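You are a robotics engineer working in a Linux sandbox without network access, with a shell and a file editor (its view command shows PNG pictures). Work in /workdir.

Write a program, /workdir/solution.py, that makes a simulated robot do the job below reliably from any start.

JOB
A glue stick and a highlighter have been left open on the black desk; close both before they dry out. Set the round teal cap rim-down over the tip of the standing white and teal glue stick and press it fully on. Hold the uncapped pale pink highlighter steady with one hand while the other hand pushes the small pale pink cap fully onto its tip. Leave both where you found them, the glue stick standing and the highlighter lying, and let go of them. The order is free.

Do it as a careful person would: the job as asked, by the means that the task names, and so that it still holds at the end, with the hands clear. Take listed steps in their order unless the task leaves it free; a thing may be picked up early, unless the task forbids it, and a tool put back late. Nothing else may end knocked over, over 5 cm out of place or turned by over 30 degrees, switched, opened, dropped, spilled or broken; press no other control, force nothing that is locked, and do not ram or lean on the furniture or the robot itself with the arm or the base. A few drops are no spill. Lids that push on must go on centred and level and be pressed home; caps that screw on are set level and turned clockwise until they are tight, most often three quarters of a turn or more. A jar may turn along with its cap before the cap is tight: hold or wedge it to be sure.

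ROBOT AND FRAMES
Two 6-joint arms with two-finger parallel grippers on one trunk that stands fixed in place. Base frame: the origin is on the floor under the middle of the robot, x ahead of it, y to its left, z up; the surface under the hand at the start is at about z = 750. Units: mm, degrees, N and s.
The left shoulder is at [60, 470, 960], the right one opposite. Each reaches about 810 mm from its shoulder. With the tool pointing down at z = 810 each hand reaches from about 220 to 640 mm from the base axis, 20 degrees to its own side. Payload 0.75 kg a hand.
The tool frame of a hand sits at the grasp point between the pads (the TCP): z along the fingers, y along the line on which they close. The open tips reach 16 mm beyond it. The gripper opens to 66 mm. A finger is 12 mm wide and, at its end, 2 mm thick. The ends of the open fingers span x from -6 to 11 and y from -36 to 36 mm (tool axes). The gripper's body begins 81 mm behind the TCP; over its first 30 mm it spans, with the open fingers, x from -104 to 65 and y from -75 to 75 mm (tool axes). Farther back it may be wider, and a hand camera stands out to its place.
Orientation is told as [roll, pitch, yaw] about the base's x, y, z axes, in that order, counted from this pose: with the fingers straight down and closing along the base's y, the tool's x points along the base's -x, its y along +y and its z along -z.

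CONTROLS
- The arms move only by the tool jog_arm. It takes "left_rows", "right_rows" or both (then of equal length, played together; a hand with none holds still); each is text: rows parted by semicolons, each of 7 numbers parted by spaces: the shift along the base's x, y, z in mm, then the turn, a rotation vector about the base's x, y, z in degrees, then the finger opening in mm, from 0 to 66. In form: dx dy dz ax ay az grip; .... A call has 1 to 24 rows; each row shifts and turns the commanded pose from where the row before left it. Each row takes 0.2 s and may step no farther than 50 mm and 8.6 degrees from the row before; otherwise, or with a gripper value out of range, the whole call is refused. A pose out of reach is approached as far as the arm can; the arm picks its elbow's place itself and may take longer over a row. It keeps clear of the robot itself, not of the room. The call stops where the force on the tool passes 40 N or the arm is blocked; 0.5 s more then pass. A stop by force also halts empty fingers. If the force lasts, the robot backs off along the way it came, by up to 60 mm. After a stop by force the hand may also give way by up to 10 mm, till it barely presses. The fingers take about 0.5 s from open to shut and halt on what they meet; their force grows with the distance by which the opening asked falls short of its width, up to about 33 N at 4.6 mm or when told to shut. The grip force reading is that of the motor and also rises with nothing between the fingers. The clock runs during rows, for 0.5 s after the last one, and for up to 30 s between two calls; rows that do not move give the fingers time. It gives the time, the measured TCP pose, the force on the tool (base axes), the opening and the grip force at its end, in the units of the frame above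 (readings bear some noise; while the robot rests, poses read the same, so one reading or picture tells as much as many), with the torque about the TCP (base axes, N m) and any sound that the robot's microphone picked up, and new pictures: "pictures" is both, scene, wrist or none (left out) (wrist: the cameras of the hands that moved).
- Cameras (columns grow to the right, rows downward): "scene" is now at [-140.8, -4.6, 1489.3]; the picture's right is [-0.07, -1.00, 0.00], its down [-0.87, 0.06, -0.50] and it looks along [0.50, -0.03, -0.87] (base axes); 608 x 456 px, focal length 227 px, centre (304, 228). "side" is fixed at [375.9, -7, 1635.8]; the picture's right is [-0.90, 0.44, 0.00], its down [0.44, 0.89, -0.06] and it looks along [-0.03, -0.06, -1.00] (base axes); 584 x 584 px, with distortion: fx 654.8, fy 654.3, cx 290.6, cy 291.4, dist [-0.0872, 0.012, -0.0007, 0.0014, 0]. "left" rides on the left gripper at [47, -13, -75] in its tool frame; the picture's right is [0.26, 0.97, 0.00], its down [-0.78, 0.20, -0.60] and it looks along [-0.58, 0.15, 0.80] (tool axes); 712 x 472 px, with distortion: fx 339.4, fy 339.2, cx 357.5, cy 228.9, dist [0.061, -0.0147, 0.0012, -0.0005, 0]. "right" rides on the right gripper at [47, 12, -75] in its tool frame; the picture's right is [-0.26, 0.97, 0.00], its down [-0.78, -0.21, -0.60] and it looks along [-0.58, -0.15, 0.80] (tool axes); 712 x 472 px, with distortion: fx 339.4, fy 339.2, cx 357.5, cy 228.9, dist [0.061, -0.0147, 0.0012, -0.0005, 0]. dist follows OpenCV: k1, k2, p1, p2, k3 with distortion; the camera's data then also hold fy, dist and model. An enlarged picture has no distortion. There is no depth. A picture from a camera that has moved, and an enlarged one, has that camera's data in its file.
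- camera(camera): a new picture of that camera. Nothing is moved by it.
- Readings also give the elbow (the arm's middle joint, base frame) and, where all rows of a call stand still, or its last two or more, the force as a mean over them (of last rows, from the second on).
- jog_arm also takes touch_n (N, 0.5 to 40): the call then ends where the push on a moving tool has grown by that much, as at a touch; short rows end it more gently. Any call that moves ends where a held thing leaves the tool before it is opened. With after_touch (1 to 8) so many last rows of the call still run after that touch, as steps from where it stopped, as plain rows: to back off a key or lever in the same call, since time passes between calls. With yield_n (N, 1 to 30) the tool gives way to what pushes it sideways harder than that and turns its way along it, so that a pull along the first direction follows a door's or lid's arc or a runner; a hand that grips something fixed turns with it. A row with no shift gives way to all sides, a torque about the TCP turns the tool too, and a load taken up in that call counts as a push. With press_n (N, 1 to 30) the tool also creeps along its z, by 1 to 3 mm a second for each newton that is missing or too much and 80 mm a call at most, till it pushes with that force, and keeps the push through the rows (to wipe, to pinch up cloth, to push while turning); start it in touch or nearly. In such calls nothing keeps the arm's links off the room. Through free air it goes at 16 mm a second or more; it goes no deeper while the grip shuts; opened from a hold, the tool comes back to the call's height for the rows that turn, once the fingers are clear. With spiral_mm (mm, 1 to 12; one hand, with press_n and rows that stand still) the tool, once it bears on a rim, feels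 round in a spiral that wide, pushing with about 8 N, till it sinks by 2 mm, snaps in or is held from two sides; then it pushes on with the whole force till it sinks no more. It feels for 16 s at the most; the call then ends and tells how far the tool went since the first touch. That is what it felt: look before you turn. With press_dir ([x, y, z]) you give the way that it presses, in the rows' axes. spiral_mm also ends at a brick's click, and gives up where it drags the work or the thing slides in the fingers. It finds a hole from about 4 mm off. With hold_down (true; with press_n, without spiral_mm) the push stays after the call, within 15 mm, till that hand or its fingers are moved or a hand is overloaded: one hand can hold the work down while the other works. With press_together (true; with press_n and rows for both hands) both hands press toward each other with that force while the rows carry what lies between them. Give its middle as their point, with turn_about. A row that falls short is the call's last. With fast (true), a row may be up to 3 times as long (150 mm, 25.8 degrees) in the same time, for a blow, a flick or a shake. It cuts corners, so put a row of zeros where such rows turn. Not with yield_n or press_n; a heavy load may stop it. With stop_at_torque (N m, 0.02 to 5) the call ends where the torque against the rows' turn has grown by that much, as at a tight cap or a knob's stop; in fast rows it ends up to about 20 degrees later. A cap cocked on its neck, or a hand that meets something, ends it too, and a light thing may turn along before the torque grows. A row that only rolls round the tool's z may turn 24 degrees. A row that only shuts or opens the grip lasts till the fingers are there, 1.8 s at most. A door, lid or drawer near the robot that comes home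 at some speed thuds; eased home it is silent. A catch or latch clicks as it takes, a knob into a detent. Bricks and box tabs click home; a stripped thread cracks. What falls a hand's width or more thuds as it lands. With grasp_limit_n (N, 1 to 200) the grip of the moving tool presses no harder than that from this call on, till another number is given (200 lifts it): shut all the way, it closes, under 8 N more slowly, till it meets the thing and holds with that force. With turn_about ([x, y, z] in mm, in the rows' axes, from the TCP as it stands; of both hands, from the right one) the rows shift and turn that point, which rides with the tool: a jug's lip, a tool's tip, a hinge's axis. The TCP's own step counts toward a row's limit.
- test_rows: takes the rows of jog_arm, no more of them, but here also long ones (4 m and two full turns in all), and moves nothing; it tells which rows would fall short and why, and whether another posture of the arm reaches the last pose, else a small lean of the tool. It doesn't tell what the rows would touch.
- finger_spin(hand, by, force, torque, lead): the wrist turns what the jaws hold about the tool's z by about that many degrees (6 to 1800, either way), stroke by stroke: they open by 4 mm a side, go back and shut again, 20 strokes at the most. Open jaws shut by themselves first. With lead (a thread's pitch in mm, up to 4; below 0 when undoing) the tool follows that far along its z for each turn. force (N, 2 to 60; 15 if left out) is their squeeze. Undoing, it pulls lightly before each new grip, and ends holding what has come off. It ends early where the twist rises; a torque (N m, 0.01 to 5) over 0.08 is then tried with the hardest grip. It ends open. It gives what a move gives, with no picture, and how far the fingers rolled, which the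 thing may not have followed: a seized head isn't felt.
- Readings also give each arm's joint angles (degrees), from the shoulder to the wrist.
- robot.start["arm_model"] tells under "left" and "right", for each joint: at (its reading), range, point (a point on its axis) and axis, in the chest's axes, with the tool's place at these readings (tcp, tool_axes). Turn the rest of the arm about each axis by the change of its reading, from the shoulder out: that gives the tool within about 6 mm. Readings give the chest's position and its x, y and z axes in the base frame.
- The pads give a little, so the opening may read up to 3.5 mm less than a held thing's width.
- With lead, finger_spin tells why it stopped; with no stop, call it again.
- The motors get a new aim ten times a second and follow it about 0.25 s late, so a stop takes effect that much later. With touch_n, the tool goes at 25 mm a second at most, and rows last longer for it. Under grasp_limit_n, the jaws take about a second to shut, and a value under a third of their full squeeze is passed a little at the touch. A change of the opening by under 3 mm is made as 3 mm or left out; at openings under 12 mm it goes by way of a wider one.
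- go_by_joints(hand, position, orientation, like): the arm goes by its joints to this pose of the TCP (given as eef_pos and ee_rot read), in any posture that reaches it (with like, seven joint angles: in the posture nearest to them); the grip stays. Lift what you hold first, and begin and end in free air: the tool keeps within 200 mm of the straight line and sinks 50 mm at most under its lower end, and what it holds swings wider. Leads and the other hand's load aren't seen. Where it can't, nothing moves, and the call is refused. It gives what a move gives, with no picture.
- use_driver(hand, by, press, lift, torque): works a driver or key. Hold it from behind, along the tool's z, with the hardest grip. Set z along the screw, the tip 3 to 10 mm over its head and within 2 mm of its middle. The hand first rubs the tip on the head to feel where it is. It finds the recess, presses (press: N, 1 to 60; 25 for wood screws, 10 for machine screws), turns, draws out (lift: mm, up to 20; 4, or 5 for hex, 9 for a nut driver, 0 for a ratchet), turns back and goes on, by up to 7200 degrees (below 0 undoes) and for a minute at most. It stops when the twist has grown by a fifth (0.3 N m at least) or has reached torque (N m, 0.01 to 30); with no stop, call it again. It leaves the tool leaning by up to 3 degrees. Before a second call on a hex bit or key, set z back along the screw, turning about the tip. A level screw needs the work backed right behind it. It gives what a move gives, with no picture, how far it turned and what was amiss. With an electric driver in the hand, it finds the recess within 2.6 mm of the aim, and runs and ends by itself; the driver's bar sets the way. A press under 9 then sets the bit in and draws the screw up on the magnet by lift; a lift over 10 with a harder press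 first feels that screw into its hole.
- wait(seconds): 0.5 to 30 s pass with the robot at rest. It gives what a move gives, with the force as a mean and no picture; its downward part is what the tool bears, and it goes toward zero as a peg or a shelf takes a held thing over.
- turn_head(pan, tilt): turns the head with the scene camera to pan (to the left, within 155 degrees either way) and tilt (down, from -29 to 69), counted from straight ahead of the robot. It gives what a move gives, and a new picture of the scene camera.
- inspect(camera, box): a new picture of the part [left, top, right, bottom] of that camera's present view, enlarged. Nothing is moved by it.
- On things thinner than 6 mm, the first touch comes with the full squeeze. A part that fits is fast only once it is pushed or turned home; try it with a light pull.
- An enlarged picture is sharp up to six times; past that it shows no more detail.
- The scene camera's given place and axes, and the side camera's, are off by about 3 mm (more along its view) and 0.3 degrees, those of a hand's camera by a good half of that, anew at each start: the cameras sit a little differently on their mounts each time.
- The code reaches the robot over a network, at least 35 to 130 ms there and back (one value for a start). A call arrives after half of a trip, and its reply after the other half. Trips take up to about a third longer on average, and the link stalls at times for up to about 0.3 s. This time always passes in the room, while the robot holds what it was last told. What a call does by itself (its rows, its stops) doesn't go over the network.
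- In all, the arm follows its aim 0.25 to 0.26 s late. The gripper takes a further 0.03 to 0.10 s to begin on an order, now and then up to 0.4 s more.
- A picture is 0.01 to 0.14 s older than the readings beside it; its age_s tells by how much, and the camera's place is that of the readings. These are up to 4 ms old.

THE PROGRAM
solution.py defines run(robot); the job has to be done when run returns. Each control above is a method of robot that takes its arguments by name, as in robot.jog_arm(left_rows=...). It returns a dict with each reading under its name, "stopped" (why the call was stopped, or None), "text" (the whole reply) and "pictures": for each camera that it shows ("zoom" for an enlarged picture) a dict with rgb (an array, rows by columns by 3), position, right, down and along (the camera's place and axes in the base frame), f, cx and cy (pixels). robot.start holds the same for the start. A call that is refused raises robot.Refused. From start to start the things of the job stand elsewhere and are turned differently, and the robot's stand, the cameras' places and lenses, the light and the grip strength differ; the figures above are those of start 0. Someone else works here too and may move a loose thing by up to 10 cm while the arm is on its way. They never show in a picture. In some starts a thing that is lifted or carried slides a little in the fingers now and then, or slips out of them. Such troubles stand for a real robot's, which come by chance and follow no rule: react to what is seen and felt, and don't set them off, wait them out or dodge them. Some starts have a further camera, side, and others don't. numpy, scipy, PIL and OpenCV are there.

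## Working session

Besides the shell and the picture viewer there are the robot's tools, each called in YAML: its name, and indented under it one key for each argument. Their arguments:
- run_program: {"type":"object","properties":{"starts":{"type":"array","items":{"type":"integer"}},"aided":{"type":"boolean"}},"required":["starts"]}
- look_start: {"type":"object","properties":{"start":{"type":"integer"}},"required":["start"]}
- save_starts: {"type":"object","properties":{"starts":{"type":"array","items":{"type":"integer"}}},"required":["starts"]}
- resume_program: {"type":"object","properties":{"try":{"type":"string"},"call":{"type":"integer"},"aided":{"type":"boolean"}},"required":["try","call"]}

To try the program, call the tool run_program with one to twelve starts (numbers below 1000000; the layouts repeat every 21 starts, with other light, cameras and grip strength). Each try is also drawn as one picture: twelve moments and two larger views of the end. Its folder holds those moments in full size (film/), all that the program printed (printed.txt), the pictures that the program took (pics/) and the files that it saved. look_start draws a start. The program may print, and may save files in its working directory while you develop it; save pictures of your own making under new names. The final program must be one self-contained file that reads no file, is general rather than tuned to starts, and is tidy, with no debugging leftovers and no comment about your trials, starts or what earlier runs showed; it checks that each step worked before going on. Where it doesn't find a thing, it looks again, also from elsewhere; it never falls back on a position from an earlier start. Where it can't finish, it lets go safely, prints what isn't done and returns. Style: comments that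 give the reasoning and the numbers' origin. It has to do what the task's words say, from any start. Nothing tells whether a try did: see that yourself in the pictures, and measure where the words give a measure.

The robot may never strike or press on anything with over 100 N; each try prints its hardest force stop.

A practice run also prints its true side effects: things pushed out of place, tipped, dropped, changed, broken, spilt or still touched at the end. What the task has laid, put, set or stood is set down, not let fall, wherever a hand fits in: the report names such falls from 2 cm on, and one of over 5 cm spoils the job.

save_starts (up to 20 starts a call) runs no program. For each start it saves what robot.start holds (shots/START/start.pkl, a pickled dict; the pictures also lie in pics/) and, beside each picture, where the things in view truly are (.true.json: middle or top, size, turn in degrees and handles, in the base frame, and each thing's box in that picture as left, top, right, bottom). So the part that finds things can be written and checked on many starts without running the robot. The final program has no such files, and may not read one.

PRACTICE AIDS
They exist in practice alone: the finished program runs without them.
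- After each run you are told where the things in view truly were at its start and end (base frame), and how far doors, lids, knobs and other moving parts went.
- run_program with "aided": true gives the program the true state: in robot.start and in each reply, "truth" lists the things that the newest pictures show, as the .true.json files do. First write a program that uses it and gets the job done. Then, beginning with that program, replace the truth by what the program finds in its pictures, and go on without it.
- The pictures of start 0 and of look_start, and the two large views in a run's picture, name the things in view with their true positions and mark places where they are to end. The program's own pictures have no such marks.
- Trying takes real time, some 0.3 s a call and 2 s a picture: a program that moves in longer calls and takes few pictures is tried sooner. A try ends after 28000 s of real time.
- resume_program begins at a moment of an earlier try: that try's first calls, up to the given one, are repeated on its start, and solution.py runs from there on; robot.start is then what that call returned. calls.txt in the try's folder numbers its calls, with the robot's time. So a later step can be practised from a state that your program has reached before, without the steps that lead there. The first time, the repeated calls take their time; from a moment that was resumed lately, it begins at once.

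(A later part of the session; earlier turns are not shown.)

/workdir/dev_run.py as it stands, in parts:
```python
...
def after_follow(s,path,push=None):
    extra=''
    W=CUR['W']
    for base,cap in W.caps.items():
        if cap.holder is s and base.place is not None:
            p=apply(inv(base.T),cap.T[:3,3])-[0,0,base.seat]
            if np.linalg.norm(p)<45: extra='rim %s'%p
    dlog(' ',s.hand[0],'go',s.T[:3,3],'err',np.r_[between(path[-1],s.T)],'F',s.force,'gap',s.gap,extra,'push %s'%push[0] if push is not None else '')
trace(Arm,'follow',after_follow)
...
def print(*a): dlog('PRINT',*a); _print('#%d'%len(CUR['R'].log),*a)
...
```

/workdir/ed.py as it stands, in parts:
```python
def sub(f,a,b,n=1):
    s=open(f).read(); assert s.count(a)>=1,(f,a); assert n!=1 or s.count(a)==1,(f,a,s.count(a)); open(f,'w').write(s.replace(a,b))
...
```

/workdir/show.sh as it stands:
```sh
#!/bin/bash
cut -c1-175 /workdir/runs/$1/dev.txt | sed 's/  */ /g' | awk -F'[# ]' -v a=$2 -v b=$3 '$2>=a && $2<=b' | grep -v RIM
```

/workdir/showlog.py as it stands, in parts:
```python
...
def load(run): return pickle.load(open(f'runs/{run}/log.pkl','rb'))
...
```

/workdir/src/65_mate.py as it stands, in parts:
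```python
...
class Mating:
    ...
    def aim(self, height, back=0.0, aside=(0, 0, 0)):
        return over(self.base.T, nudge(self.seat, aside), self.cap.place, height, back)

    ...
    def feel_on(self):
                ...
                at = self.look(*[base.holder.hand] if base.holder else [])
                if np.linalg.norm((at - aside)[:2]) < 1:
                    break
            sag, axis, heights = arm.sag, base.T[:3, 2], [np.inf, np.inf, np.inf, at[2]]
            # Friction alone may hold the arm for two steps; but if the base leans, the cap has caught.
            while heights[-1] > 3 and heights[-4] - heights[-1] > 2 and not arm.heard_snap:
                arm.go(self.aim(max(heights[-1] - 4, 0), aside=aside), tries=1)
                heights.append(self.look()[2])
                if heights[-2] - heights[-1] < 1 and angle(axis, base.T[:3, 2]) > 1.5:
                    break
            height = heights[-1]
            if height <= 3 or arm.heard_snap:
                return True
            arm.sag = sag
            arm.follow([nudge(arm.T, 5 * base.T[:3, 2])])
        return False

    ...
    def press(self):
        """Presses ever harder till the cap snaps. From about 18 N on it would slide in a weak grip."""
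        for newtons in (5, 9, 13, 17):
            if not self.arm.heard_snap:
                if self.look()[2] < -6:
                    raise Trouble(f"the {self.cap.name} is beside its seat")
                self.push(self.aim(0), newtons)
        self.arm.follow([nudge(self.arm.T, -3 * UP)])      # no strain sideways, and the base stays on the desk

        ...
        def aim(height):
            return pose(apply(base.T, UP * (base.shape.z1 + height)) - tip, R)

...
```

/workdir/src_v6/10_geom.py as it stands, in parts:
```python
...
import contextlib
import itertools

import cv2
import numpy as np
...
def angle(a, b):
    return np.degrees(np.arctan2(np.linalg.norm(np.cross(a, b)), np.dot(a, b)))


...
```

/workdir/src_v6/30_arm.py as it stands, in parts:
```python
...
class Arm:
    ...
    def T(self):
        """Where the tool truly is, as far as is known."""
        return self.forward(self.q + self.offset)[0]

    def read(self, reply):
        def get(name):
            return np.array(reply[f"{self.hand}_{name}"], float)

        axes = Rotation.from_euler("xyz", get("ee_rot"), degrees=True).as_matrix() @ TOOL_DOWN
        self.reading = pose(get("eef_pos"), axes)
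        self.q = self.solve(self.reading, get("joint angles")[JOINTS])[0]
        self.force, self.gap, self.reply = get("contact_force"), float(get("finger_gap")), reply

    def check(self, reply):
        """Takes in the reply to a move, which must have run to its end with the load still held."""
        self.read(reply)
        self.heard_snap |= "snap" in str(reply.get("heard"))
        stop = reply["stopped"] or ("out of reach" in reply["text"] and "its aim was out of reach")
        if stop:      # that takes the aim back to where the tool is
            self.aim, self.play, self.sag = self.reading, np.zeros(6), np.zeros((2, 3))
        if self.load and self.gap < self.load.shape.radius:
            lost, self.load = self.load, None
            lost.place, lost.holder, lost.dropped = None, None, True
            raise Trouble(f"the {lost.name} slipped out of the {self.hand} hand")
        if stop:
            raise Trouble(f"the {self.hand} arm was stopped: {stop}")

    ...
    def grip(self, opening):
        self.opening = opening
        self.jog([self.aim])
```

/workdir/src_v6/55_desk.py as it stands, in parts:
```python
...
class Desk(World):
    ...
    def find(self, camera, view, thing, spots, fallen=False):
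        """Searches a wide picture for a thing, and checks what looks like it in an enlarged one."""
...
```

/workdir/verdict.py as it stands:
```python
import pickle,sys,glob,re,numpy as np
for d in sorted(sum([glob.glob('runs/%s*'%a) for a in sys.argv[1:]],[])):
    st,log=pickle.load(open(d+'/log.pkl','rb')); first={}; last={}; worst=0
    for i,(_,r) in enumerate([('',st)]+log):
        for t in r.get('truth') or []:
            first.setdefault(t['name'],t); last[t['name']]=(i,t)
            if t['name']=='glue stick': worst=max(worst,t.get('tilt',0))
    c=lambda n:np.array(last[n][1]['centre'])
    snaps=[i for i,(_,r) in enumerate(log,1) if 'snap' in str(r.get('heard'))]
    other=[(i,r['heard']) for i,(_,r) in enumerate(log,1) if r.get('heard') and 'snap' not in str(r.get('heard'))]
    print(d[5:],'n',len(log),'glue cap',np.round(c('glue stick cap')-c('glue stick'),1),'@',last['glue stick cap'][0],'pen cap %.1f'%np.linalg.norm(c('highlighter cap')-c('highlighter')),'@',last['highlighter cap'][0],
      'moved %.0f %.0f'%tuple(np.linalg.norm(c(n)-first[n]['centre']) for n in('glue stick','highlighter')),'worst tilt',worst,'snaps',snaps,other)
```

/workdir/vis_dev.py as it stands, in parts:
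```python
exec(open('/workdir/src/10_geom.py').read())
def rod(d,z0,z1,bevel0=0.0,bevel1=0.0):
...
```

```bash
cd /workdir && cp -r src src_v6 && python3 verdict.py 033 && ./show.sh 033_start50 62 92 | cut -c1-190
```

```text
033_start46 n 311 glue cap [ 0.  0. 39.] @ 311 pen cap 71.4 @ 311 moved 1 5 worst tilt 3 snaps [132, 278] []
033_start47 n 207 glue cap [ 0.  0. 39.] @ 202 pen cap 70.7 @ 202 moved 1 2 worst tilt 2 snaps [69, 178] []
033_start48 n 309 glue cap [ 0.  0. 39.] @ 309 pen cap 71.4 @ 304 moved 2 3 worst tilt 4 snaps [129, 276] []
033_start49 n 272 glue cap [ 0.  0. 39.] @ 267 pen cap 71.4 @ 267 moved 1 5 worst tilt 2 snaps [138, 242] []
033_start50 n 280 glue cap [ 0.  0. 39.] @ 280 pen cap 70.7 @ 280 moved 1 4 worst tilt 7 snaps [77, 247] []
033_start51 n 239 glue cap [ 0.  0. 39.] @ 234 pen cap 72.1 @ 234 moved 1 2 worst tilt 3 snaps [104, 208] []
033_start52 n 251 glue cap [ 0.  0. 39.] @ 251 pen cap 71.4 @ 251 moved 1 0 worst tilt 4 snaps [102, 221] []
033_start53 n 243 glue cap [ 0.  0. 39.] @ 243 pen cap 71.4 @ 238 moved 2 3 worst tilt 5 snaps [108, 210] []
033_start54 n 216 glue cap [ 0.  0. 39.] @ 216 pen cap 71.4 @ 211 moved 2 2 worst tilt 2 snaps [71, 187] []
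033_start55 n 358 glue cap [ 0.  0. 39.] @ 353 pen cap 71.4 @ 358 moved 2 4 worst tilt 3 snaps [219, 328] []
033_start56 n 257 glue cap [ 0.  0. 39.] @ 257 pen cap 72.1 @ 257 moved 0 14 worst tilt 1 snaps [72, 227] []
033_start57 n 458 glue cap [ 0.  0. 39.] @ 458 pen cap 71.4 @ 453 moved 3 4 worst tilt 6 snaps [324, 428] []
#62 l go [431.6 -16.1 859.3] err [-2.8 0.1 -2.4 0.6 0.4 -0.3] F [-14. 14.3 2.5] gap 24.6 rim [-3. 0.4 20.9] 
#63 l teal cap ok 0.78 n100 [-0. 0.1 0. ] [-0.5 1.3 -0.6] doubt [0.2 0.2] err [-2.7 -1.1 0.7] tilt 0
#63 l glue stick ok 0.94 n100 [-0.4 1. 0. ] [-0.1 0.4 -0.1] doubt [1.7 0.4] err [-2.5 -0.7 0. ] tilt 0
#64 l go [434.4 -18.5 858.6] err [-0. -2.1 4.7 -0.5 -0.5 -0.5] F [ 2.2 -4.2 8.2] gap 24.4 rim [ 0.2 -2.4 20.3] 
#65 l teal cap ok 0.76 n100 [-0. 0. 0.] [-0. -1.5 0.4] doubt [0.2 0.2] err [-2.5 -1.8 -0.8] tilt 2
#65 l glue stick ok 0.92 n100 [0.1 1.6 0.8] [ 1.9 0.6 -0.3] doubt [1.6 0.4] err [-4.3 0. -1. ] tilt 3
#66 l go [434.8 -17.7 856.8] err [-0. -0.9 4.6 -0.7 -0.4 0.2] F [-10.7 15.1 8.3] gap 24.4 rim [ 0.1 -1.2 18.5] 
#67 l teal cap ok 0.75 n100 [-0.1 0. 0. ] [-0.4 1. -0.6] doubt [0.2 0.2] err [-3.2 0. -2.8] tilt 2
#67 l glue stick ok 0.89 n100 [ 0.1 -0.4 0.1] [ 2.1 -2.2 0.1] doubt [1.6 0.4] err [-5. -0.1 -1. ] tilt 4
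#68 l go [436.1 -18.2 856.5] err [ 0.8 -1.2 4.6 -0.6 -0.2 -0. ] F [-10.9 13.6 10.7] gap 24.4 rim [ 0.8 -1.5 18.2] 
#69 l teal cap ok 0.75 n100 [-0.1 0.1 0. ] [-0.2 -1.6 0.1] doubt [0.2 0.2] err [-3.9 -0.7 -3.2] tilt 2
#69 l glue stick ok 0.87 n100 [-0.2 -0.4 0.4] [ 1.7 0.2 -1. ] doubt [1.9 0.5] err [-4.7 0.8 -1. ] tilt 5
#70 l go [438.7 -17.9 855.5] err [ 2.9 -0.7 4. -0.3 -0.5 0. ] F [-9.3 12.9 11. ] gap 24.3 rim [ 3.1 -1. 17.2] 
#71 l teal cap ok 0.73 n101 [-0.7 0.5 0.9] [-4.3 -4.4 -0.9] doubt [0.2 0.2] err [-4.6 -0. -3.1] tilt 7
#71 l glue stick ok 0.81 n100 [-0.2 0.8 0.5] [ 1.5 -1.6 -1.2] doubt [2.1 0.5] err [-6.4 0.8 -1. ] tilt 7
#72 l go [433.6 -17.2 839.9] err [-3.3 0.7 -9.9 0.8 0.9 -0.1] F [-12.7 16. 5.1] gap 23.8 rim [-3.5 1.2 1.6] 
#73 l teal cap ok 0.83 n101 [-0.4 1.2 1.6] [-9.8 -0.5 -2.3] doubt [0.6 0.6] err [-4.7 -0.6 -4.5] tilt 10
#73 l glue stick ok 0.92 n100 [ 0.1 -5.7 -1. ] [ 0.6 -1.3 0.7] doubt [3.2 0.7] err [-3.4 -1.1 0. ] tilt 1
#74 l go [437.2 -21.9 839.2] err [-0.5 -2.5 0.4 0. -0.3 -0. ] F [-12.1 14.9 9.6] gap 23.8 rim [-0.4 -2.5 1.2] 
#75 l teal cap ok 0.75 n100 [ 0. 0.3 -0.1] [-1.9 0.9 -0.7] doubt [0.7 1.3] err [-1.5 -2.6 -0.5] tilt 2
#75 l glue stick ok 0.90 n100 [-0.4 1.9 1.5] [-1.3 1.4 0.1] doubt [4.2 0.8] err [-2.7 0.1 0. ] tilt 0
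#75 > press
#76 l teal cap ok 0.78 n100 [-0. 0.2 0.1] [-0.9 -1.4 0.9] doubt [0.5 1. ] err [-2.2 -0.7 -1.2] tilt 2
#76 l glue stick ok 0.91 n100 [-0.1 -0.1 0.2] [-0.3 0.2 0.1] doubt [0.8 0.4] err [-2.8 0.1 0. ] tilt 0
#77 !! snap None
#77 l go [436.5 -20.6 837.7] err [-0.9 -1.1 -0. 0.4 0.2 -0.3] F [-13. 15.9 14.9] gap 23.8 rim [-1. -0.9 -0. ] push [-0.1 0. -5. ]
#78 l go [436.8 -20.9 837.6] err [ 0.3 -0.3 2.9 0.1 0.1 -0. ] F [-10.3 14.8 14.5] gap 23.8 rim [-0.8 -1.2 -0.1] 
#78 > let_go left
#79 PRINT Beginning anew: the left arm was stopped: its aim was out of reach.
#79 > recover
#79 > travel left
#80 l go [431.4 -14.1 875. ] err [ -5.3 7.3 -42.6 0.7 0.5 0.1] F [ 0. 0.6 -8.6] gap 44.9 
#80 PRINT While letting go: the left hand is held up on its way.
#80 > travel left
#81 l go [425.3 -6.3 872.1] err [ -6.1 7.9 -42.9 0.8 0.5 -0.1] F [ 0.9 0.7 -9.4] gap 44.9 
#81 PRINT While letting go: the left hand is held up on its way.
#81 > travel left
#82 l go [419.2 1.8 870. ] err [ -6.1 8.1 -42.2 0.7 0.6 0. ] F [-0.7 0.6 -8.2] gap 44.9 
#82 PRINT While letting go: the left hand is held up on its way.
#82 > travel left
#83 l go [413.9 9.3 870.8] err [ -5.3 7.5 -39.2 0.4 0.2 0. ] F [ 0. 1.5 -8.6] gap 44.9 
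#83 PRINT While letting go: the left hand is held up on its way.
#83 > travel left
#84 l go [407.4 17.7 871. ] err [ -6.5 8.4 -39.8 0.4 0.3 -0.1] F [-0.1 -0.2 -9.3] gap 44.9 
#84 PRINT Beginning anew: the left hand is held up on its way.
#84 > recover
#84 > travel left
#85 l go [401.1 26. 874. ] err [ -6.3 8.3 -36.9 0.4 0.3 0. ] F [-0.4 0.5 -9.1] gap 44.9 
#85 PRINT While letting go: the left hand is held up on its way.
#85 > travel left
#87 l swung [302. 328.1 992.9] q [ 30.2 -17.6 120.8 -1. 68.4 3.1] off [ 0.3 -1.2 2. 0.8 -0.9 -3. ] t 78.7
#87 > survey
#90 s glue stick ok 0.93 n100 [ 1.8 -3.6 2.9] [ 0.3 -0.5 -0.3] doubt [4.4 0.2] err [-3.3 -0.6 7.4] tilt 0
#91 AT highlighter 0.97 [ 0.7 -0.2 -0. ]
#91 AT highlighter 0.83 [-0.1 -0.3 21.8]
#92 s highlighter ok 0.97 n100 [0.2 0.3 0.6] [-0.6 0.4 0.2] doubt [10.3 10. ] err [-3.2 -1. -0. ] tilt 90
```

```bash
cd /workdir && python3 - <<'E'
import pickle
st,log=pickle.load(open('runs/033_start50/log.pkl','rb'))
for i in (78,79,80,81,84,85,86):
    r=log[i-1][1]; print(i,r['call'][0],str(r['call'][1])[:260]); print('   ',r['left_eef_pos'],r['left_ee_rot'],r['left_joint angles'],r['left_contact_force']); print('   ',r['text'][:420].replace('\n',' / '))
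print(st['arm_model']['left']['range'])
E
```

```text
78 jog_arm {'left_rows': '2.001 -2.291 2.943 -0.453 -0.479 -0.225 0.000'}
    [443.4, -20.6, 836.2] [0.7, -17.9, -49.9] [52.5, 51.2, 0.0, 53.2, -1.8, 57.7, 3.4] [-10.3, 14.8, 14.5]
    clock: 65.7 / left_eef_pos: [443.4, -20.6, 836.2] / left_ee_rot: [0.7, -17.9, -49.9] / left_contact_force: [-10.3, 14.8, 14.5] / left_ft_torque: [-0.07, 0.23, -0.04] / left_finger_gap: 23.8 / left_gripper_force: 29.2 / left_joint angles: [52.5, 51.2, 0.0, 53.2, -1.8, 57.7, 3.4] / left_elbow: [225.0, 254.8, 1101.1] / right_eef_pos: [299.2, -331.1, 995.1] / right_ee_rot: [0.1, -9.1, 30.0] / right_contact_force: [1.7, 1.2, -0.3] / right_ft_tor
79 jog_arm {'left_rows': '0.000 0.000 0.000 0.000 0.000 0.000 45.270'}
    [443.3, -21.1, 836.2] [0.6, -17.9, -49.9] [52.5, 51.3, 0.0, 53.2, -1.7, 57.7, 3.4] [1.7, -2.2, -0.5]
    clock: 67.5 / left_eef_pos: [443.3, -21.1, 836.2] / left_ee_rot: [0.6, -17.9, -49.9] / left_contact_force: [1.7, -2.2, -0.5] / left_mean force: [2.16, -2.84, 0.65] / left_ft_torque: [0.16, 0.03, 0.0] / left_finger_gap: 44.9 / left_gripper_force: 0.1 / left_joint angles: [52.5, 51.3, 0.0, 53.2, -1.7, 57.7, 3.4] / left_elbow: [225.0, 254.8, 1101.1] / left hand out of reach, approached as far as the arm can: row 1 (row 1: the arm can't tak
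80 jog_arm {'left_rows': '1.189 -1.923 26.535 -0.924 -0.633 -0.025 45.270;-0.248 0.261 13.408 -0.013 0.017 0.028 45.270;-0.200 0.323 13.400 0.002 -0.003 0.024 45.270;-0.214 0.339 13.389 0.001 -0.002 0.025 45.270;-0.229 0.356 13.375 0.001 -0.001 0.027 45.270;-0.245 0.375 
    [438.1, -13.8, 873.9] [0.7, -17.0, -49.8] [52.5, 47.3, 0.0, 53.1, -1.7, 62.7, 3.3] [0.0, 0.6, -8.6]
    clock: 69.3 / left_eef_pos: [438.1, -13.8, 873.9] / left_ee_rot: [0.7, -17.0, -49.8] / left_contact_force: [0.0, 0.6, -8.6] / left_ft_torque: [-0.2, -0.22, -0.02] / left_finger_gap: 44.9 / left_gripper_force: 0.1 / left_joint angles: [52.5, 47.3, 0.0, 53.1, -1.7, 62.7, 3.3] / left_elbow: [219.0, 263.0, 1119.0] / right_eef_pos: [299.1, -331.1, 995.2] / right_ee_rot: [0.1, -9.1, 30.0] / right_contact_force: [1.1, 0.2, -0.4] / right_ft_torque:
81 jog_arm {'left_rows': '-4.666 6.255 -29.417 0.739 0.523 -0.005 45.270;-0.221 0.346 13.387 0.001 -0.002 0.026 45.270;-0.236 0.362 13.373 0.001 -0.001 0.027 45.270'}
    [432.1, -6.2, 871.1] [0.8, -16.1, -49.9] [52.5, 45.7, 0.0, 56.6, -1.7, 61.8, 3.3] [0.9, 0.7, -9.4]
    clock: 70.6 / left_eef_pos: [432.1, -6.2, 871.1] / left_ee_rot: [0.8, -16.1, -49.9] / left_contact_force: [0.9, 0.7, -9.4] / left_ft_torque: [-0.18, -0.25, -0.04] / left_finger_gap: 44.9 / left_gripper_force: 0.1 / left_joint angles: [52.5, 45.7, 0.0, 56.6, -1.7, 61.8, 3.3] / left_elbow: [216.0, 267.0, 1126.9] / right_eef_pos: [299.1, -331.1, 995.2] / right_ee_rot: [0.1, -9.1, 30.0] / right_contact_force: [0.9, 1.2, 0.5] / right_ft_torque: 
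84 jog_arm {'left_rows': '-4.806 6.583 -26.080 0.441 0.254 -0.028 45.270;-0.206 0.329 13.420 0.002 -0.003 0.025 45.270;-0.217 0.342 13.408 0.002 -0.003 0.026 45.270'}
    [414.5, 17.0, 870.2] [0.9, -14.2, -50.0] [52.5, 40.3, 0.0, 66.5, -1.8, 59.1, 3.3] [-0.1, -0.2, -9.3]
    clock: 74.4 / left_eef_pos: [414.5, 17.0, 870.2] / left_ee_rot: [0.9, -14.2, -50.0] / left_contact_force: [-0.1, -0.2, -9.3] / left_ft_torque: [-0.24, -0.17, -0.01] / left_finger_gap: 44.9 / left_gripper_force: 0.0 / left_joint angles: [52.5, 40.3, 0.0, 66.5, -1.8, 59.1, 3.3] / left_elbow: [206.2, 279.9, 1149.8] / right_eef_pos: [299.1, -331.1, 995.3] / right_ee_rot: [0.1, -9.1, 30.0] / right_contact_force: [1.2, 0.9, -1.5] / right_ft_torqu
85 jog_arm {'left_rows': '-5.973 7.395 -26.723 0.380 0.325 -0.151 45.270;-0.203 0.327 13.430 0.003 -0.004 0.025 45.270;-0.213 0.339 13.418 0.002 -0.003 0.026 45.270'}
    [408.3, 25.1, 873.4] [0.9, -13.7, -50.0] [52.5, 38.1, 0.0, 69.7, -1.8, 58.5, 3.3] [-0.4, 0.5, -9.1]
    clock: 75.7 / left_eef_pos: [408.3, 25.1, 873.4] / left_ee_rot: [0.9, -13.7, -50.0] / left_contact_force: [-0.4, 0.5, -9.1] / left_ft_torque: [-0.28, -0.16, -0.04] / left_finger_gap: 44.9 / left_gripper_force: 0.1 / left_joint angles: [52.5, 38.1, 0.0, 69.7, -1.8, 58.5, 3.3] / left_elbow: [201.0, 286.0, 1158.9] / right_eef_pos: [299.1, -331.1, 995.3] / right_ee_rot: [0.1, -9.1, 30.0] / right_contact_force: [1.1, 0.5, -0.4] / right_ft_torque
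86 go_by_joints {'hand': 'left', 'position': [358.71813301433673, 176.28991708512973, 938.7088207584915], 'orientation': [0.8888866895200023, -6.039633052871231, -42.3467693475351], 'like': [45.04482352530035, 11.27493633269294, 0.0, 99.23614461085295, -1.3111863475641319, 63
    [357.9, 175.5, 922.9] [1.2, -4.1, -42.7] [45.3, 13.5, 0.0, 99.2, -1.5, 63.3, 3.2] [12.3, -12.9, -2.0]
    clock: 77.3 / left_eef_pos: [357.9, 175.5, 922.9] / left_ee_rot: [1.2, -4.1, -42.7] / left_contact_force: [12.3, -12.9, -2.0] / left_ft_torque: [0.08, -0.08, -0.02] / left_finger_gap: 44.9 / left_gripper_force: 0.0 / left_joint angles: [45.3, 13.5, 0.0, 99.2, -1.5, 63.3, 3.2] / left_elbow: [149.9, 378.9, 1238.0] / right_eef_pos: [299.1, -331.1, 995.3] / right_ee_rot: [0.1, -9.2, 30.0] / right_contact_force: [1.0, -0.2, 1.1] / right_ft_torqu
[[-175.0, 175.0], [-104.0, 70.0], [0.0, 0.0], [2.0, 178.0], [-175.0, 175.0], [-105.0, 126.0], [-175.0, 175.0]]
```

```bash
cd /workdir && python3 - <<'E'
import pickle,glob,re
st,log=pickle.load(open('runs/033_start50/log.pkl','rb'))
t=log[78][1]['text']; i=t.find('out of reach'); print(t[i-12:i+600])
n=0
for d in sorted(glob.glob('runs/0[23]*/log.pkl')):
    st,log=pickle.load(open(d,'rb'))
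    for k,(_,r) in enumerate(log,1):
        t=r.get('text','')
        if 'out of reach' in t:
            i=t.find('out of reach'); print(d[5:-8],k,re.sub(r'\s+',' ',t[i+45:i+200])); n+=1
            if n>25: break
E
grep -c "held up" runs/0[23]*/printed.txt | grep -v ":0"
```

```text
]
left hand out of reach, approached as far as the arm can: row 1 (row 1: the arm can't take that pose from this posture; short by 0.0 mm and 3.0 degrees)
right_eef_pos: [299.2, -331.1, 995.1]
right_ee_rot: [0.1, -9.1, 30.0]
right_contact_force: [0.7, -0.3, -0.4]
right_mean force: [1.38, 0.97, -0.34]
right_ft_torque: [-0.01, 0.02, -0.02]
right_finger_gap: 66.0
right_gripper_force: 0.0
right_joint angles: [30.2, -20.0, 0.0, 123.4, 0.1, 67.5, 0.1]
right_elbow: [20.1, -493.1, 1261.9]
left joints allow a turn about the tool's z of: [170.0, -170.0]
chest position: [-0.1, -0.2, 959.9]
chest axes: [[1.0, 0.0, 0.
024_start18 822 n: row 7 (row 7: joint 2 at its end (1 is at the shoulder); short by 31.0 mm and 7.0 degrees) right_eef_pos: [308.9, -327.9, 1016.3] right_ee_rot: [-2.5, -
024_start18 878 n: row 3 (row 3: joint 2 at its end (1 is at the shoulder); short by 6.0 mm and 2.0 degrees) right_eef_pos: [308.8, -327.9, 1016.4] right_ee_rot: [-2.4, -9
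024_start18 879 n: row 3 (row 3: joint 2 at its end (1 is at the shoulder); short by 22.0 mm and 7.0 degrees) right_eef_pos: [308.8, -327.9, 1016.4] right_ee_rot: [-2.4, -
024_start18 880 n: row 2 (row 2: joint 2 at its end (1 is at the shoulder); short by 20.0 mm and 6.0 degrees) right_eef_pos: [308.8, -327.8, 1016.4] right_ee_rot: [-2.4, -
024_start18 881 n: row 1 (row 1: joint 2 at its end (1 is at the shoulder); short by 25.0 mm and 8.0 degrees) right_eef_pos: [308.8, -327.8, 1016.4] right_ee_rot: [-2.4, -
024_start19 405 n: row 9 (row 9: the arm can't take that pose from this posture; short by 5.0 mm and 1.0 degrees) right_eef_pos: [432.6, -63.1, 871.1] right_ee_rot: [-0.8,
024_start19 641 n: row 9 (row 9: the arm can't take that pose from this posture; short by 8.0 mm and 2.0 degrees) right_eef_pos: [436.5, -63.0, 870.9] right_ee_rot: [-0.2,
033_start50 79 n: row 1 (row 1: the arm can't take that pose from this posture; short by 0.0 mm and 3.0 degrees) right_eef_pos: [299.2, -331.1, 995.1] right_ee_rot: [0.1,
runs/028_start31/printed.txt:4
runs/033_start50/printed.txt:6
```

```bash
cd /workdir && python3 - <<'E'
import pickle,numpy as np
np.set_printoptions(precision=1,suppress=True)
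def trace(run,hand,a,b):
    st,log=pickle.load(open('runs/%s/log.pkl'%run,'rb')); aim=None; print(run)
    for k,(_,r) in enumerate(log,1):
        name,kw=r['call']
        if name=='go_by_joints' and kw['hand']==hand: aim=np.array(kw['position'])
        elif name=='jog_arm' and hand+'_rows' in kw and aim is not None:
            rows=np.array([[float(v) for v in s.split()] for s in kw[hand+'_rows'].split(';')]); aim=aim+rows[:,:3].sum(0)
            if r['stopped']: aim=np.array(r[hand+'_eef_pos'])
        else: continue
        if a<=k<=b: print(k,name,len(rows) if name=='jog_arm' else '','aim-pos',aim-r[hand+'_eef_pos'],'OOR'*('out of reach' in r['text']),'STOP'*bool(r['stopped']),r[hand+'_contact_force'],r[hand+'_finger_gap'])
trace('033_start50','left',58,87)
trace('024_start19','right',402,410)
trace('024_start18','left',820,826)
trace('033_start54','left',64,75)
E
```

```text
033_start50
58 jog_arm 1 aim-pos [ 1.  -2.   6.1]   [3.9, -5.1, 5.0] 24.6
60 jog_arm 1 aim-pos [ 1.8 -0.9  3.3]   [-3.8, 4.2, 3.8] 24.6
62 jog_arm 1 aim-pos [ 4.4 -1.   5.6]   [-14.0, 14.3, 2.5] 24.6
64 jog_arm 1 aim-pos [ 0.4  0.7 -3. ]   [2.2, -4.2, 8.2] 24.4
66 jog_arm 1 aim-pos [ 0.7 -0.5 -5. ]   [-10.7, 15.1, 8.3] 24.4
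68 jog_arm 1 aim-pos [-0.7  0.3 -9.6]   [-10.9, 13.6, 10.7] 24.4
70 jog_arm 1 aim-pos [ -3.7   1.  -13.6]   [-9.3, 12.9, 11.0] 24.3
72 jog_arm 2 aim-pos [ 1.1 -0.8 -1.1]   [-12.7, 16.0, 5.1] 23.8
74 jog_arm 2 aim-pos [ -1.8   2.8 -11.4]   [-12.1, 14.9, 9.6] 23.8
77 jog_arm 6 aim-pos [ -4.5   4.6 -20.4]   [-13.0, 15.9, 14.9] 23.8
78 jog_arm 1 aim-pos [ -2.8   2.6 -17.4]   [-10.3, 14.8, 14.5] 23.8
79 jog_arm 1 aim-pos [ -2.7   3.1 -17.4] OOR  [1.7, -2.2, -0.5] 44.9
80 jog_arm 6 aim-pos [ 2.5 -4.4 38.4]   [0.0, 0.6, -8.6] 44.9
81 jog_arm 3 aim-pos [ 3.4 -5.1 38.5]   [0.9, 0.7, -9.4] 44.9
82 jog_arm 3 aim-pos [ 3.7 -5.2 37.7]   [-0.7, 0.6, -8.2] 44.9
83 jog_arm 3 aim-pos [ 2.9 -4.9 34.5]   [0.0, 1.5, -8.6] 44.9
84 jog_arm 3 aim-pos [ 4.  -5.7 35. ]   [-0.1, -0.2, -9.3] 44.9
85 jog_arm 3 aim-pos [ 3.8 -5.8 31.9]   [-0.4, 0.5, -9.1] 44.9
86 go_by_joints  aim-pos [ 0.8  0.8 15.8]   [12.3, -12.9, -2.0] 44.9
87 go_by_joints  aim-pos [-2.1  2.   7.3]   [10.6, -8.0, 1.6] 44.9
024_start19
402 jog_arm 1 aim-pos [ 1.9  2.4 22. ]   [4.0, 6.2, -10.3] 10.8
024_start18
822 jog_arm 23 aim-pos [  42.2 -106.3   34.1] OOR  [4.3, -9.3, 2.9] 10.8
823 jog_arm 8 aim-pos [0. 0. 0.]  STOP [-3.3, 6.9, 2.5] 10.8
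824 jog_arm 8 aim-pos [0. 0. 0.]  STOP [-5.3, 11.3, 0.1] 10.8
825 jog_arm 8 aim-pos [0. 0. 0.]  STOP [-1.3, 3.3, 2.8] 0.0
826 jog_arm 7 aim-pos [0. 0. 0.]  STOP [-7.6, 16.5, 1.7] 0.0
033_start54
64 jog_arm 1 aim-pos [-0.3 -2.8  1.7]   [-1.9, 4.2, 6.1] 25.5
67 jog_arm 6 aim-pos [-0.6  1.9 -5.8]   [-5.2, 4.8, 10.6] 25.5
69 jog_arm 6 aim-pos [-1.9 -0.  -5.3]   [-9.7, 13.0, 10.2] 25.5
71 jog_arm 6 aim-pos [ 1.   2.  -4.4]   [-3.6, 2.2, 9.3] 25.2
72 jog_arm 1 aim-pos [ 0.7  1.3 -3.2]   [-2.3, -0.1, 10.0] 25.2
73 jog_arm 1 aim-pos [1.5 0.1 2.1]   [2.7, -3.1, 5.9] 45.4
74 jog_arm 6 aim-pos [ 1.2 -2.4 18.8]   [10.8, -11.8, -5.5] 45.4
75 jog_arm 3 aim-pos [ 2.8 -4.5 24.3]   [-0.5, 1.3, -8.7] 45.4
```

```bash
cd /workdir && python3 - <<'E'
import pickle,numpy as np
np.set_printoptions(precision=1,suppress=True)
def trace(run,a,b):
    st,log=pickle.load(open('runs/%s/log.pkl'%run,'rb')); aim={}; print(run)
    for k,(_,r) in enumerate(log,1):
        name,kw=r['call']; n=''
        if name=='go_by_joints': hand=kw['hand']; aim[hand]=np.array(kw['position'])
        elif name=='jog_arm':
            hand='left' if 'left_rows' in kw else 'right'
            if hand not in aim: continue
            rows=np.array([[float(v) for v in s.split()] for s in kw[hand+'_rows'].split(';')]); aim[hand]=aim[hand]+rows[:,:3].sum(0); n=len(rows)
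            if r['stopped']: aim[hand]=np.array(r[hand+'_eef_pos'])
        else: continue
        if a<=k<=b: print(k,hand,name,n,'aim-pos',aim[hand]-r[hand+'_eef_pos'],'OOR'*('out of reach' in r['text']),'STOP'*bool(r['stopped']),r[hand+'_contact_force'],r[hand+'_finger_gap'])
trace('024_start19',403,411)
trace('024_start19',639,646)
trace('024_start18',876,885)
E
```

```text
024_start19
403 left jog_arm 4 aim-pos [ 6.2 -2.6 37.5]   [0.1, 0.6, -8.7] 11.0
404 left go_by_joints  aim-pos [ 0.5 -2.8 27.2]   [16.5, -11.0, -2.6] 11.0
405 left jog_arm 9 aim-pos [-5.3 -1.8 28.4] OOR  [13.6, -10.9, -4.5] 11.0
406 left jog_arm 9 aim-pos [-5.4  1.2 25.8]   [9.6, -12.9, -6.9] 11.0
410 left jog_arm 2 aim-pos [-3.2 -1.   4.2]   [2.2, -2.7, 6.6] 11.0
411 left jog_arm 1 aim-pos [-0.6 -2.7  9.2]   [-6.3, 8.8, 3.5] 11.0
024_start19
639 left jog_arm 4 aim-pos [ 6.1 -5.  37.3]   [-1.7, 0.6, -8.6] 11.0
640 left go_by_joints  aim-pos [ 1.2 -1.6 27.5]   [16.3, -12.2, -3.6] 11.0
641 left jog_arm 9 aim-pos [-7.6 -0.9 28.6] OOR  [15.2, -10.2, -5.0] 11.0
642 left jog_arm 9 aim-pos [-7.9  1.4 27.7]   [8.9, -13.6, -6.0] 11.0
646 left jog_arm 2 aim-pos [-6.9 -1.9  4.2]   [1.6, -2.5, 7.6] 11.0
024_start18
876 left jog_arm 15 aim-pos [0. 0. 0.]  STOP [5.2, -3.5, -8.5] 45.6
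877 left jog_arm 16 aim-pos [0. 0. 0.]  STOP [6.3, -6.0, -9.6] 45.1
878 left jog_arm 16 aim-pos [0. 0. 0.] OOR STOP [6.0, -5.5, -10.3] 45.1
879 left jog_arm 18 aim-pos [0. 0. 0.] OOR STOP [2.0, -2.7, -5.6] 45.1
880 left jog_arm 19 aim-pos [0. 0. 0.] OOR STOP [0.0, -2.3, -2.2] 45.1
881 left jog_arm 20 aim-pos [  41.1 -101.1  271.9] OOR  [1.3, -2.3, -3.5] 45.1
882 left jog_arm 17 aim-pos [0. 0. 0.]  STOP [-7.9, 10.3, 11.1] 45.1
883 left jog_arm 18 aim-pos [0. 0. 0.]  STOP [0.7, -2.3, -2.6] 45.1
884 left jog_arm 18 aim-pos [0. 0. 0.]  STOP [1.1, 0.5, -0.6] 45.6
885 left jog_arm 18 aim-pos [0. 0. 0.]  STOP [1.1, -1.0, -3.0] 45.4
```

```bash
cd /workdir && python3 - <<'E'
from ed import *
sub('src/10_geom.py','import itertools\n','import itertools\nimport re\n')
sub('src/30_arm.py','''        stop = reply["stopped"] or ("out of reach" in reply["text"] and "its aim was out of reach")
''','''        short = max(map(float, re.findall(r"short by ([\\d.]+) mm", reply["text"])), default=0)
        stop = reply["stopped"] or (short > 10 and "its aim was out of reach")      # less passes for sag
''')
sub('src/30_arm.py','''        self.force, self.gap, self.reply = get("contact_force"), float(get("finger_gap")), reply
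''','''        self.gap, self.reply = float(get("finger_gap")), reply
''')
sub('dev_run.py',"'F',s.force","'F',np.array(s.reply[s.hand+'_contact_force'])")
sub('src/65_mate.py','''                if heights[-2] - heights[-1] < 1 and angle(axis, base.T[:3, 2]) > 1.5:
                    break
            height = heights[-1]
            if height <= 3 or arm.heard_snap:
                return True
            arm.sag = sag
''','''                if angle(axis, base.T[:3, 2]) > 1.5 + max(heights[-2] - heights[-1], 0) / 2:
                    break
            height, arm.sag = heights[-1], sag      # what held the hand back meanwhile was no sag
            if height <= 3 or arm.heard_snap:
                return True
''')
sub('src/65_mate.py','''From about 18 N on it would slide in a weak grip."""
        for newtons in (5, 9, 13, 17):''','''From about 18 N on it slides in a weak grip."""
        for newtons in (5, 9, 13, 17, 21):''')
E
./build.sh dev_run.py; sed -n 28,62p src/65_mate.py
```

```text
1666 solution.py
            self.world.look(camera, [cap, base], near)
        return self.rim

    def feel_on(self):
        """Lowers the cap in small steps to its seat. Where it catches, it is lifted and aimed anew."""
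        arm, base = self.arm, self.base
        for height, back in ((25, 75), (18, 25)):      # from aside the cap does not yet hide the tip
            self.world.loosen(self.cap, SLIP / 5)
            arm.go(self.aim(self.tip + height, back), 3, 15)
            self.world.sight(arm, base, back > 50)
        height, arm.heard_snap = self.tip + 5, False
        for peck in range(25):
            # The fit is some 0.7 mm wide. If the cap keeps catching, the pictures are off by more
            # than that: try round about, in a widening spiral.
            aside = rot(UP * 137 * peck) @ [0.35 * np.sqrt(max(0, peck - 5)), 0, 0]
            for _ in range(4):
                arm.go(self.aim(height + 4, aside=aside), 0.7, 8, tries=2)
                at = self.look(*[base.holder.hand] if base.holder else [])
                if np.linalg.norm((at - aside)[:2]) < 1:
                    break
            sag, axis, heights = arm.sag, base.T[:3, 2], [np.inf, np.inf, np.inf, at[2]]
            # Friction alone may hold the arm for two steps; but if the base leans, the cap has caught.
            while heights[-1] > 3 and heights[-4] - heights[-1] > 2 and not arm.heard_snap:
                arm.go(self.aim(max(heights[-1] - 4, 0), aside=aside), tries=1)
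                heights.append(self.look()[2])
                if angle(axis, base.T[:3, 2]) > 1.5 + max(heights[-2] - heights[-1], 0) / 2:
                    break
            height, arm.sag = heights[-1], sag      # what held the hand back meanwhile was no sag
            if height <= 3 or arm.heard_snap:
                return True
            arm.follow([nudge(arm.T, 5 * base.T[:3, 2])])
        return False

    def push(self, T, newtons):
        """Pushes for a second, and eases off to 3 N in the same call: a snap between two calls goes unheard."""
```

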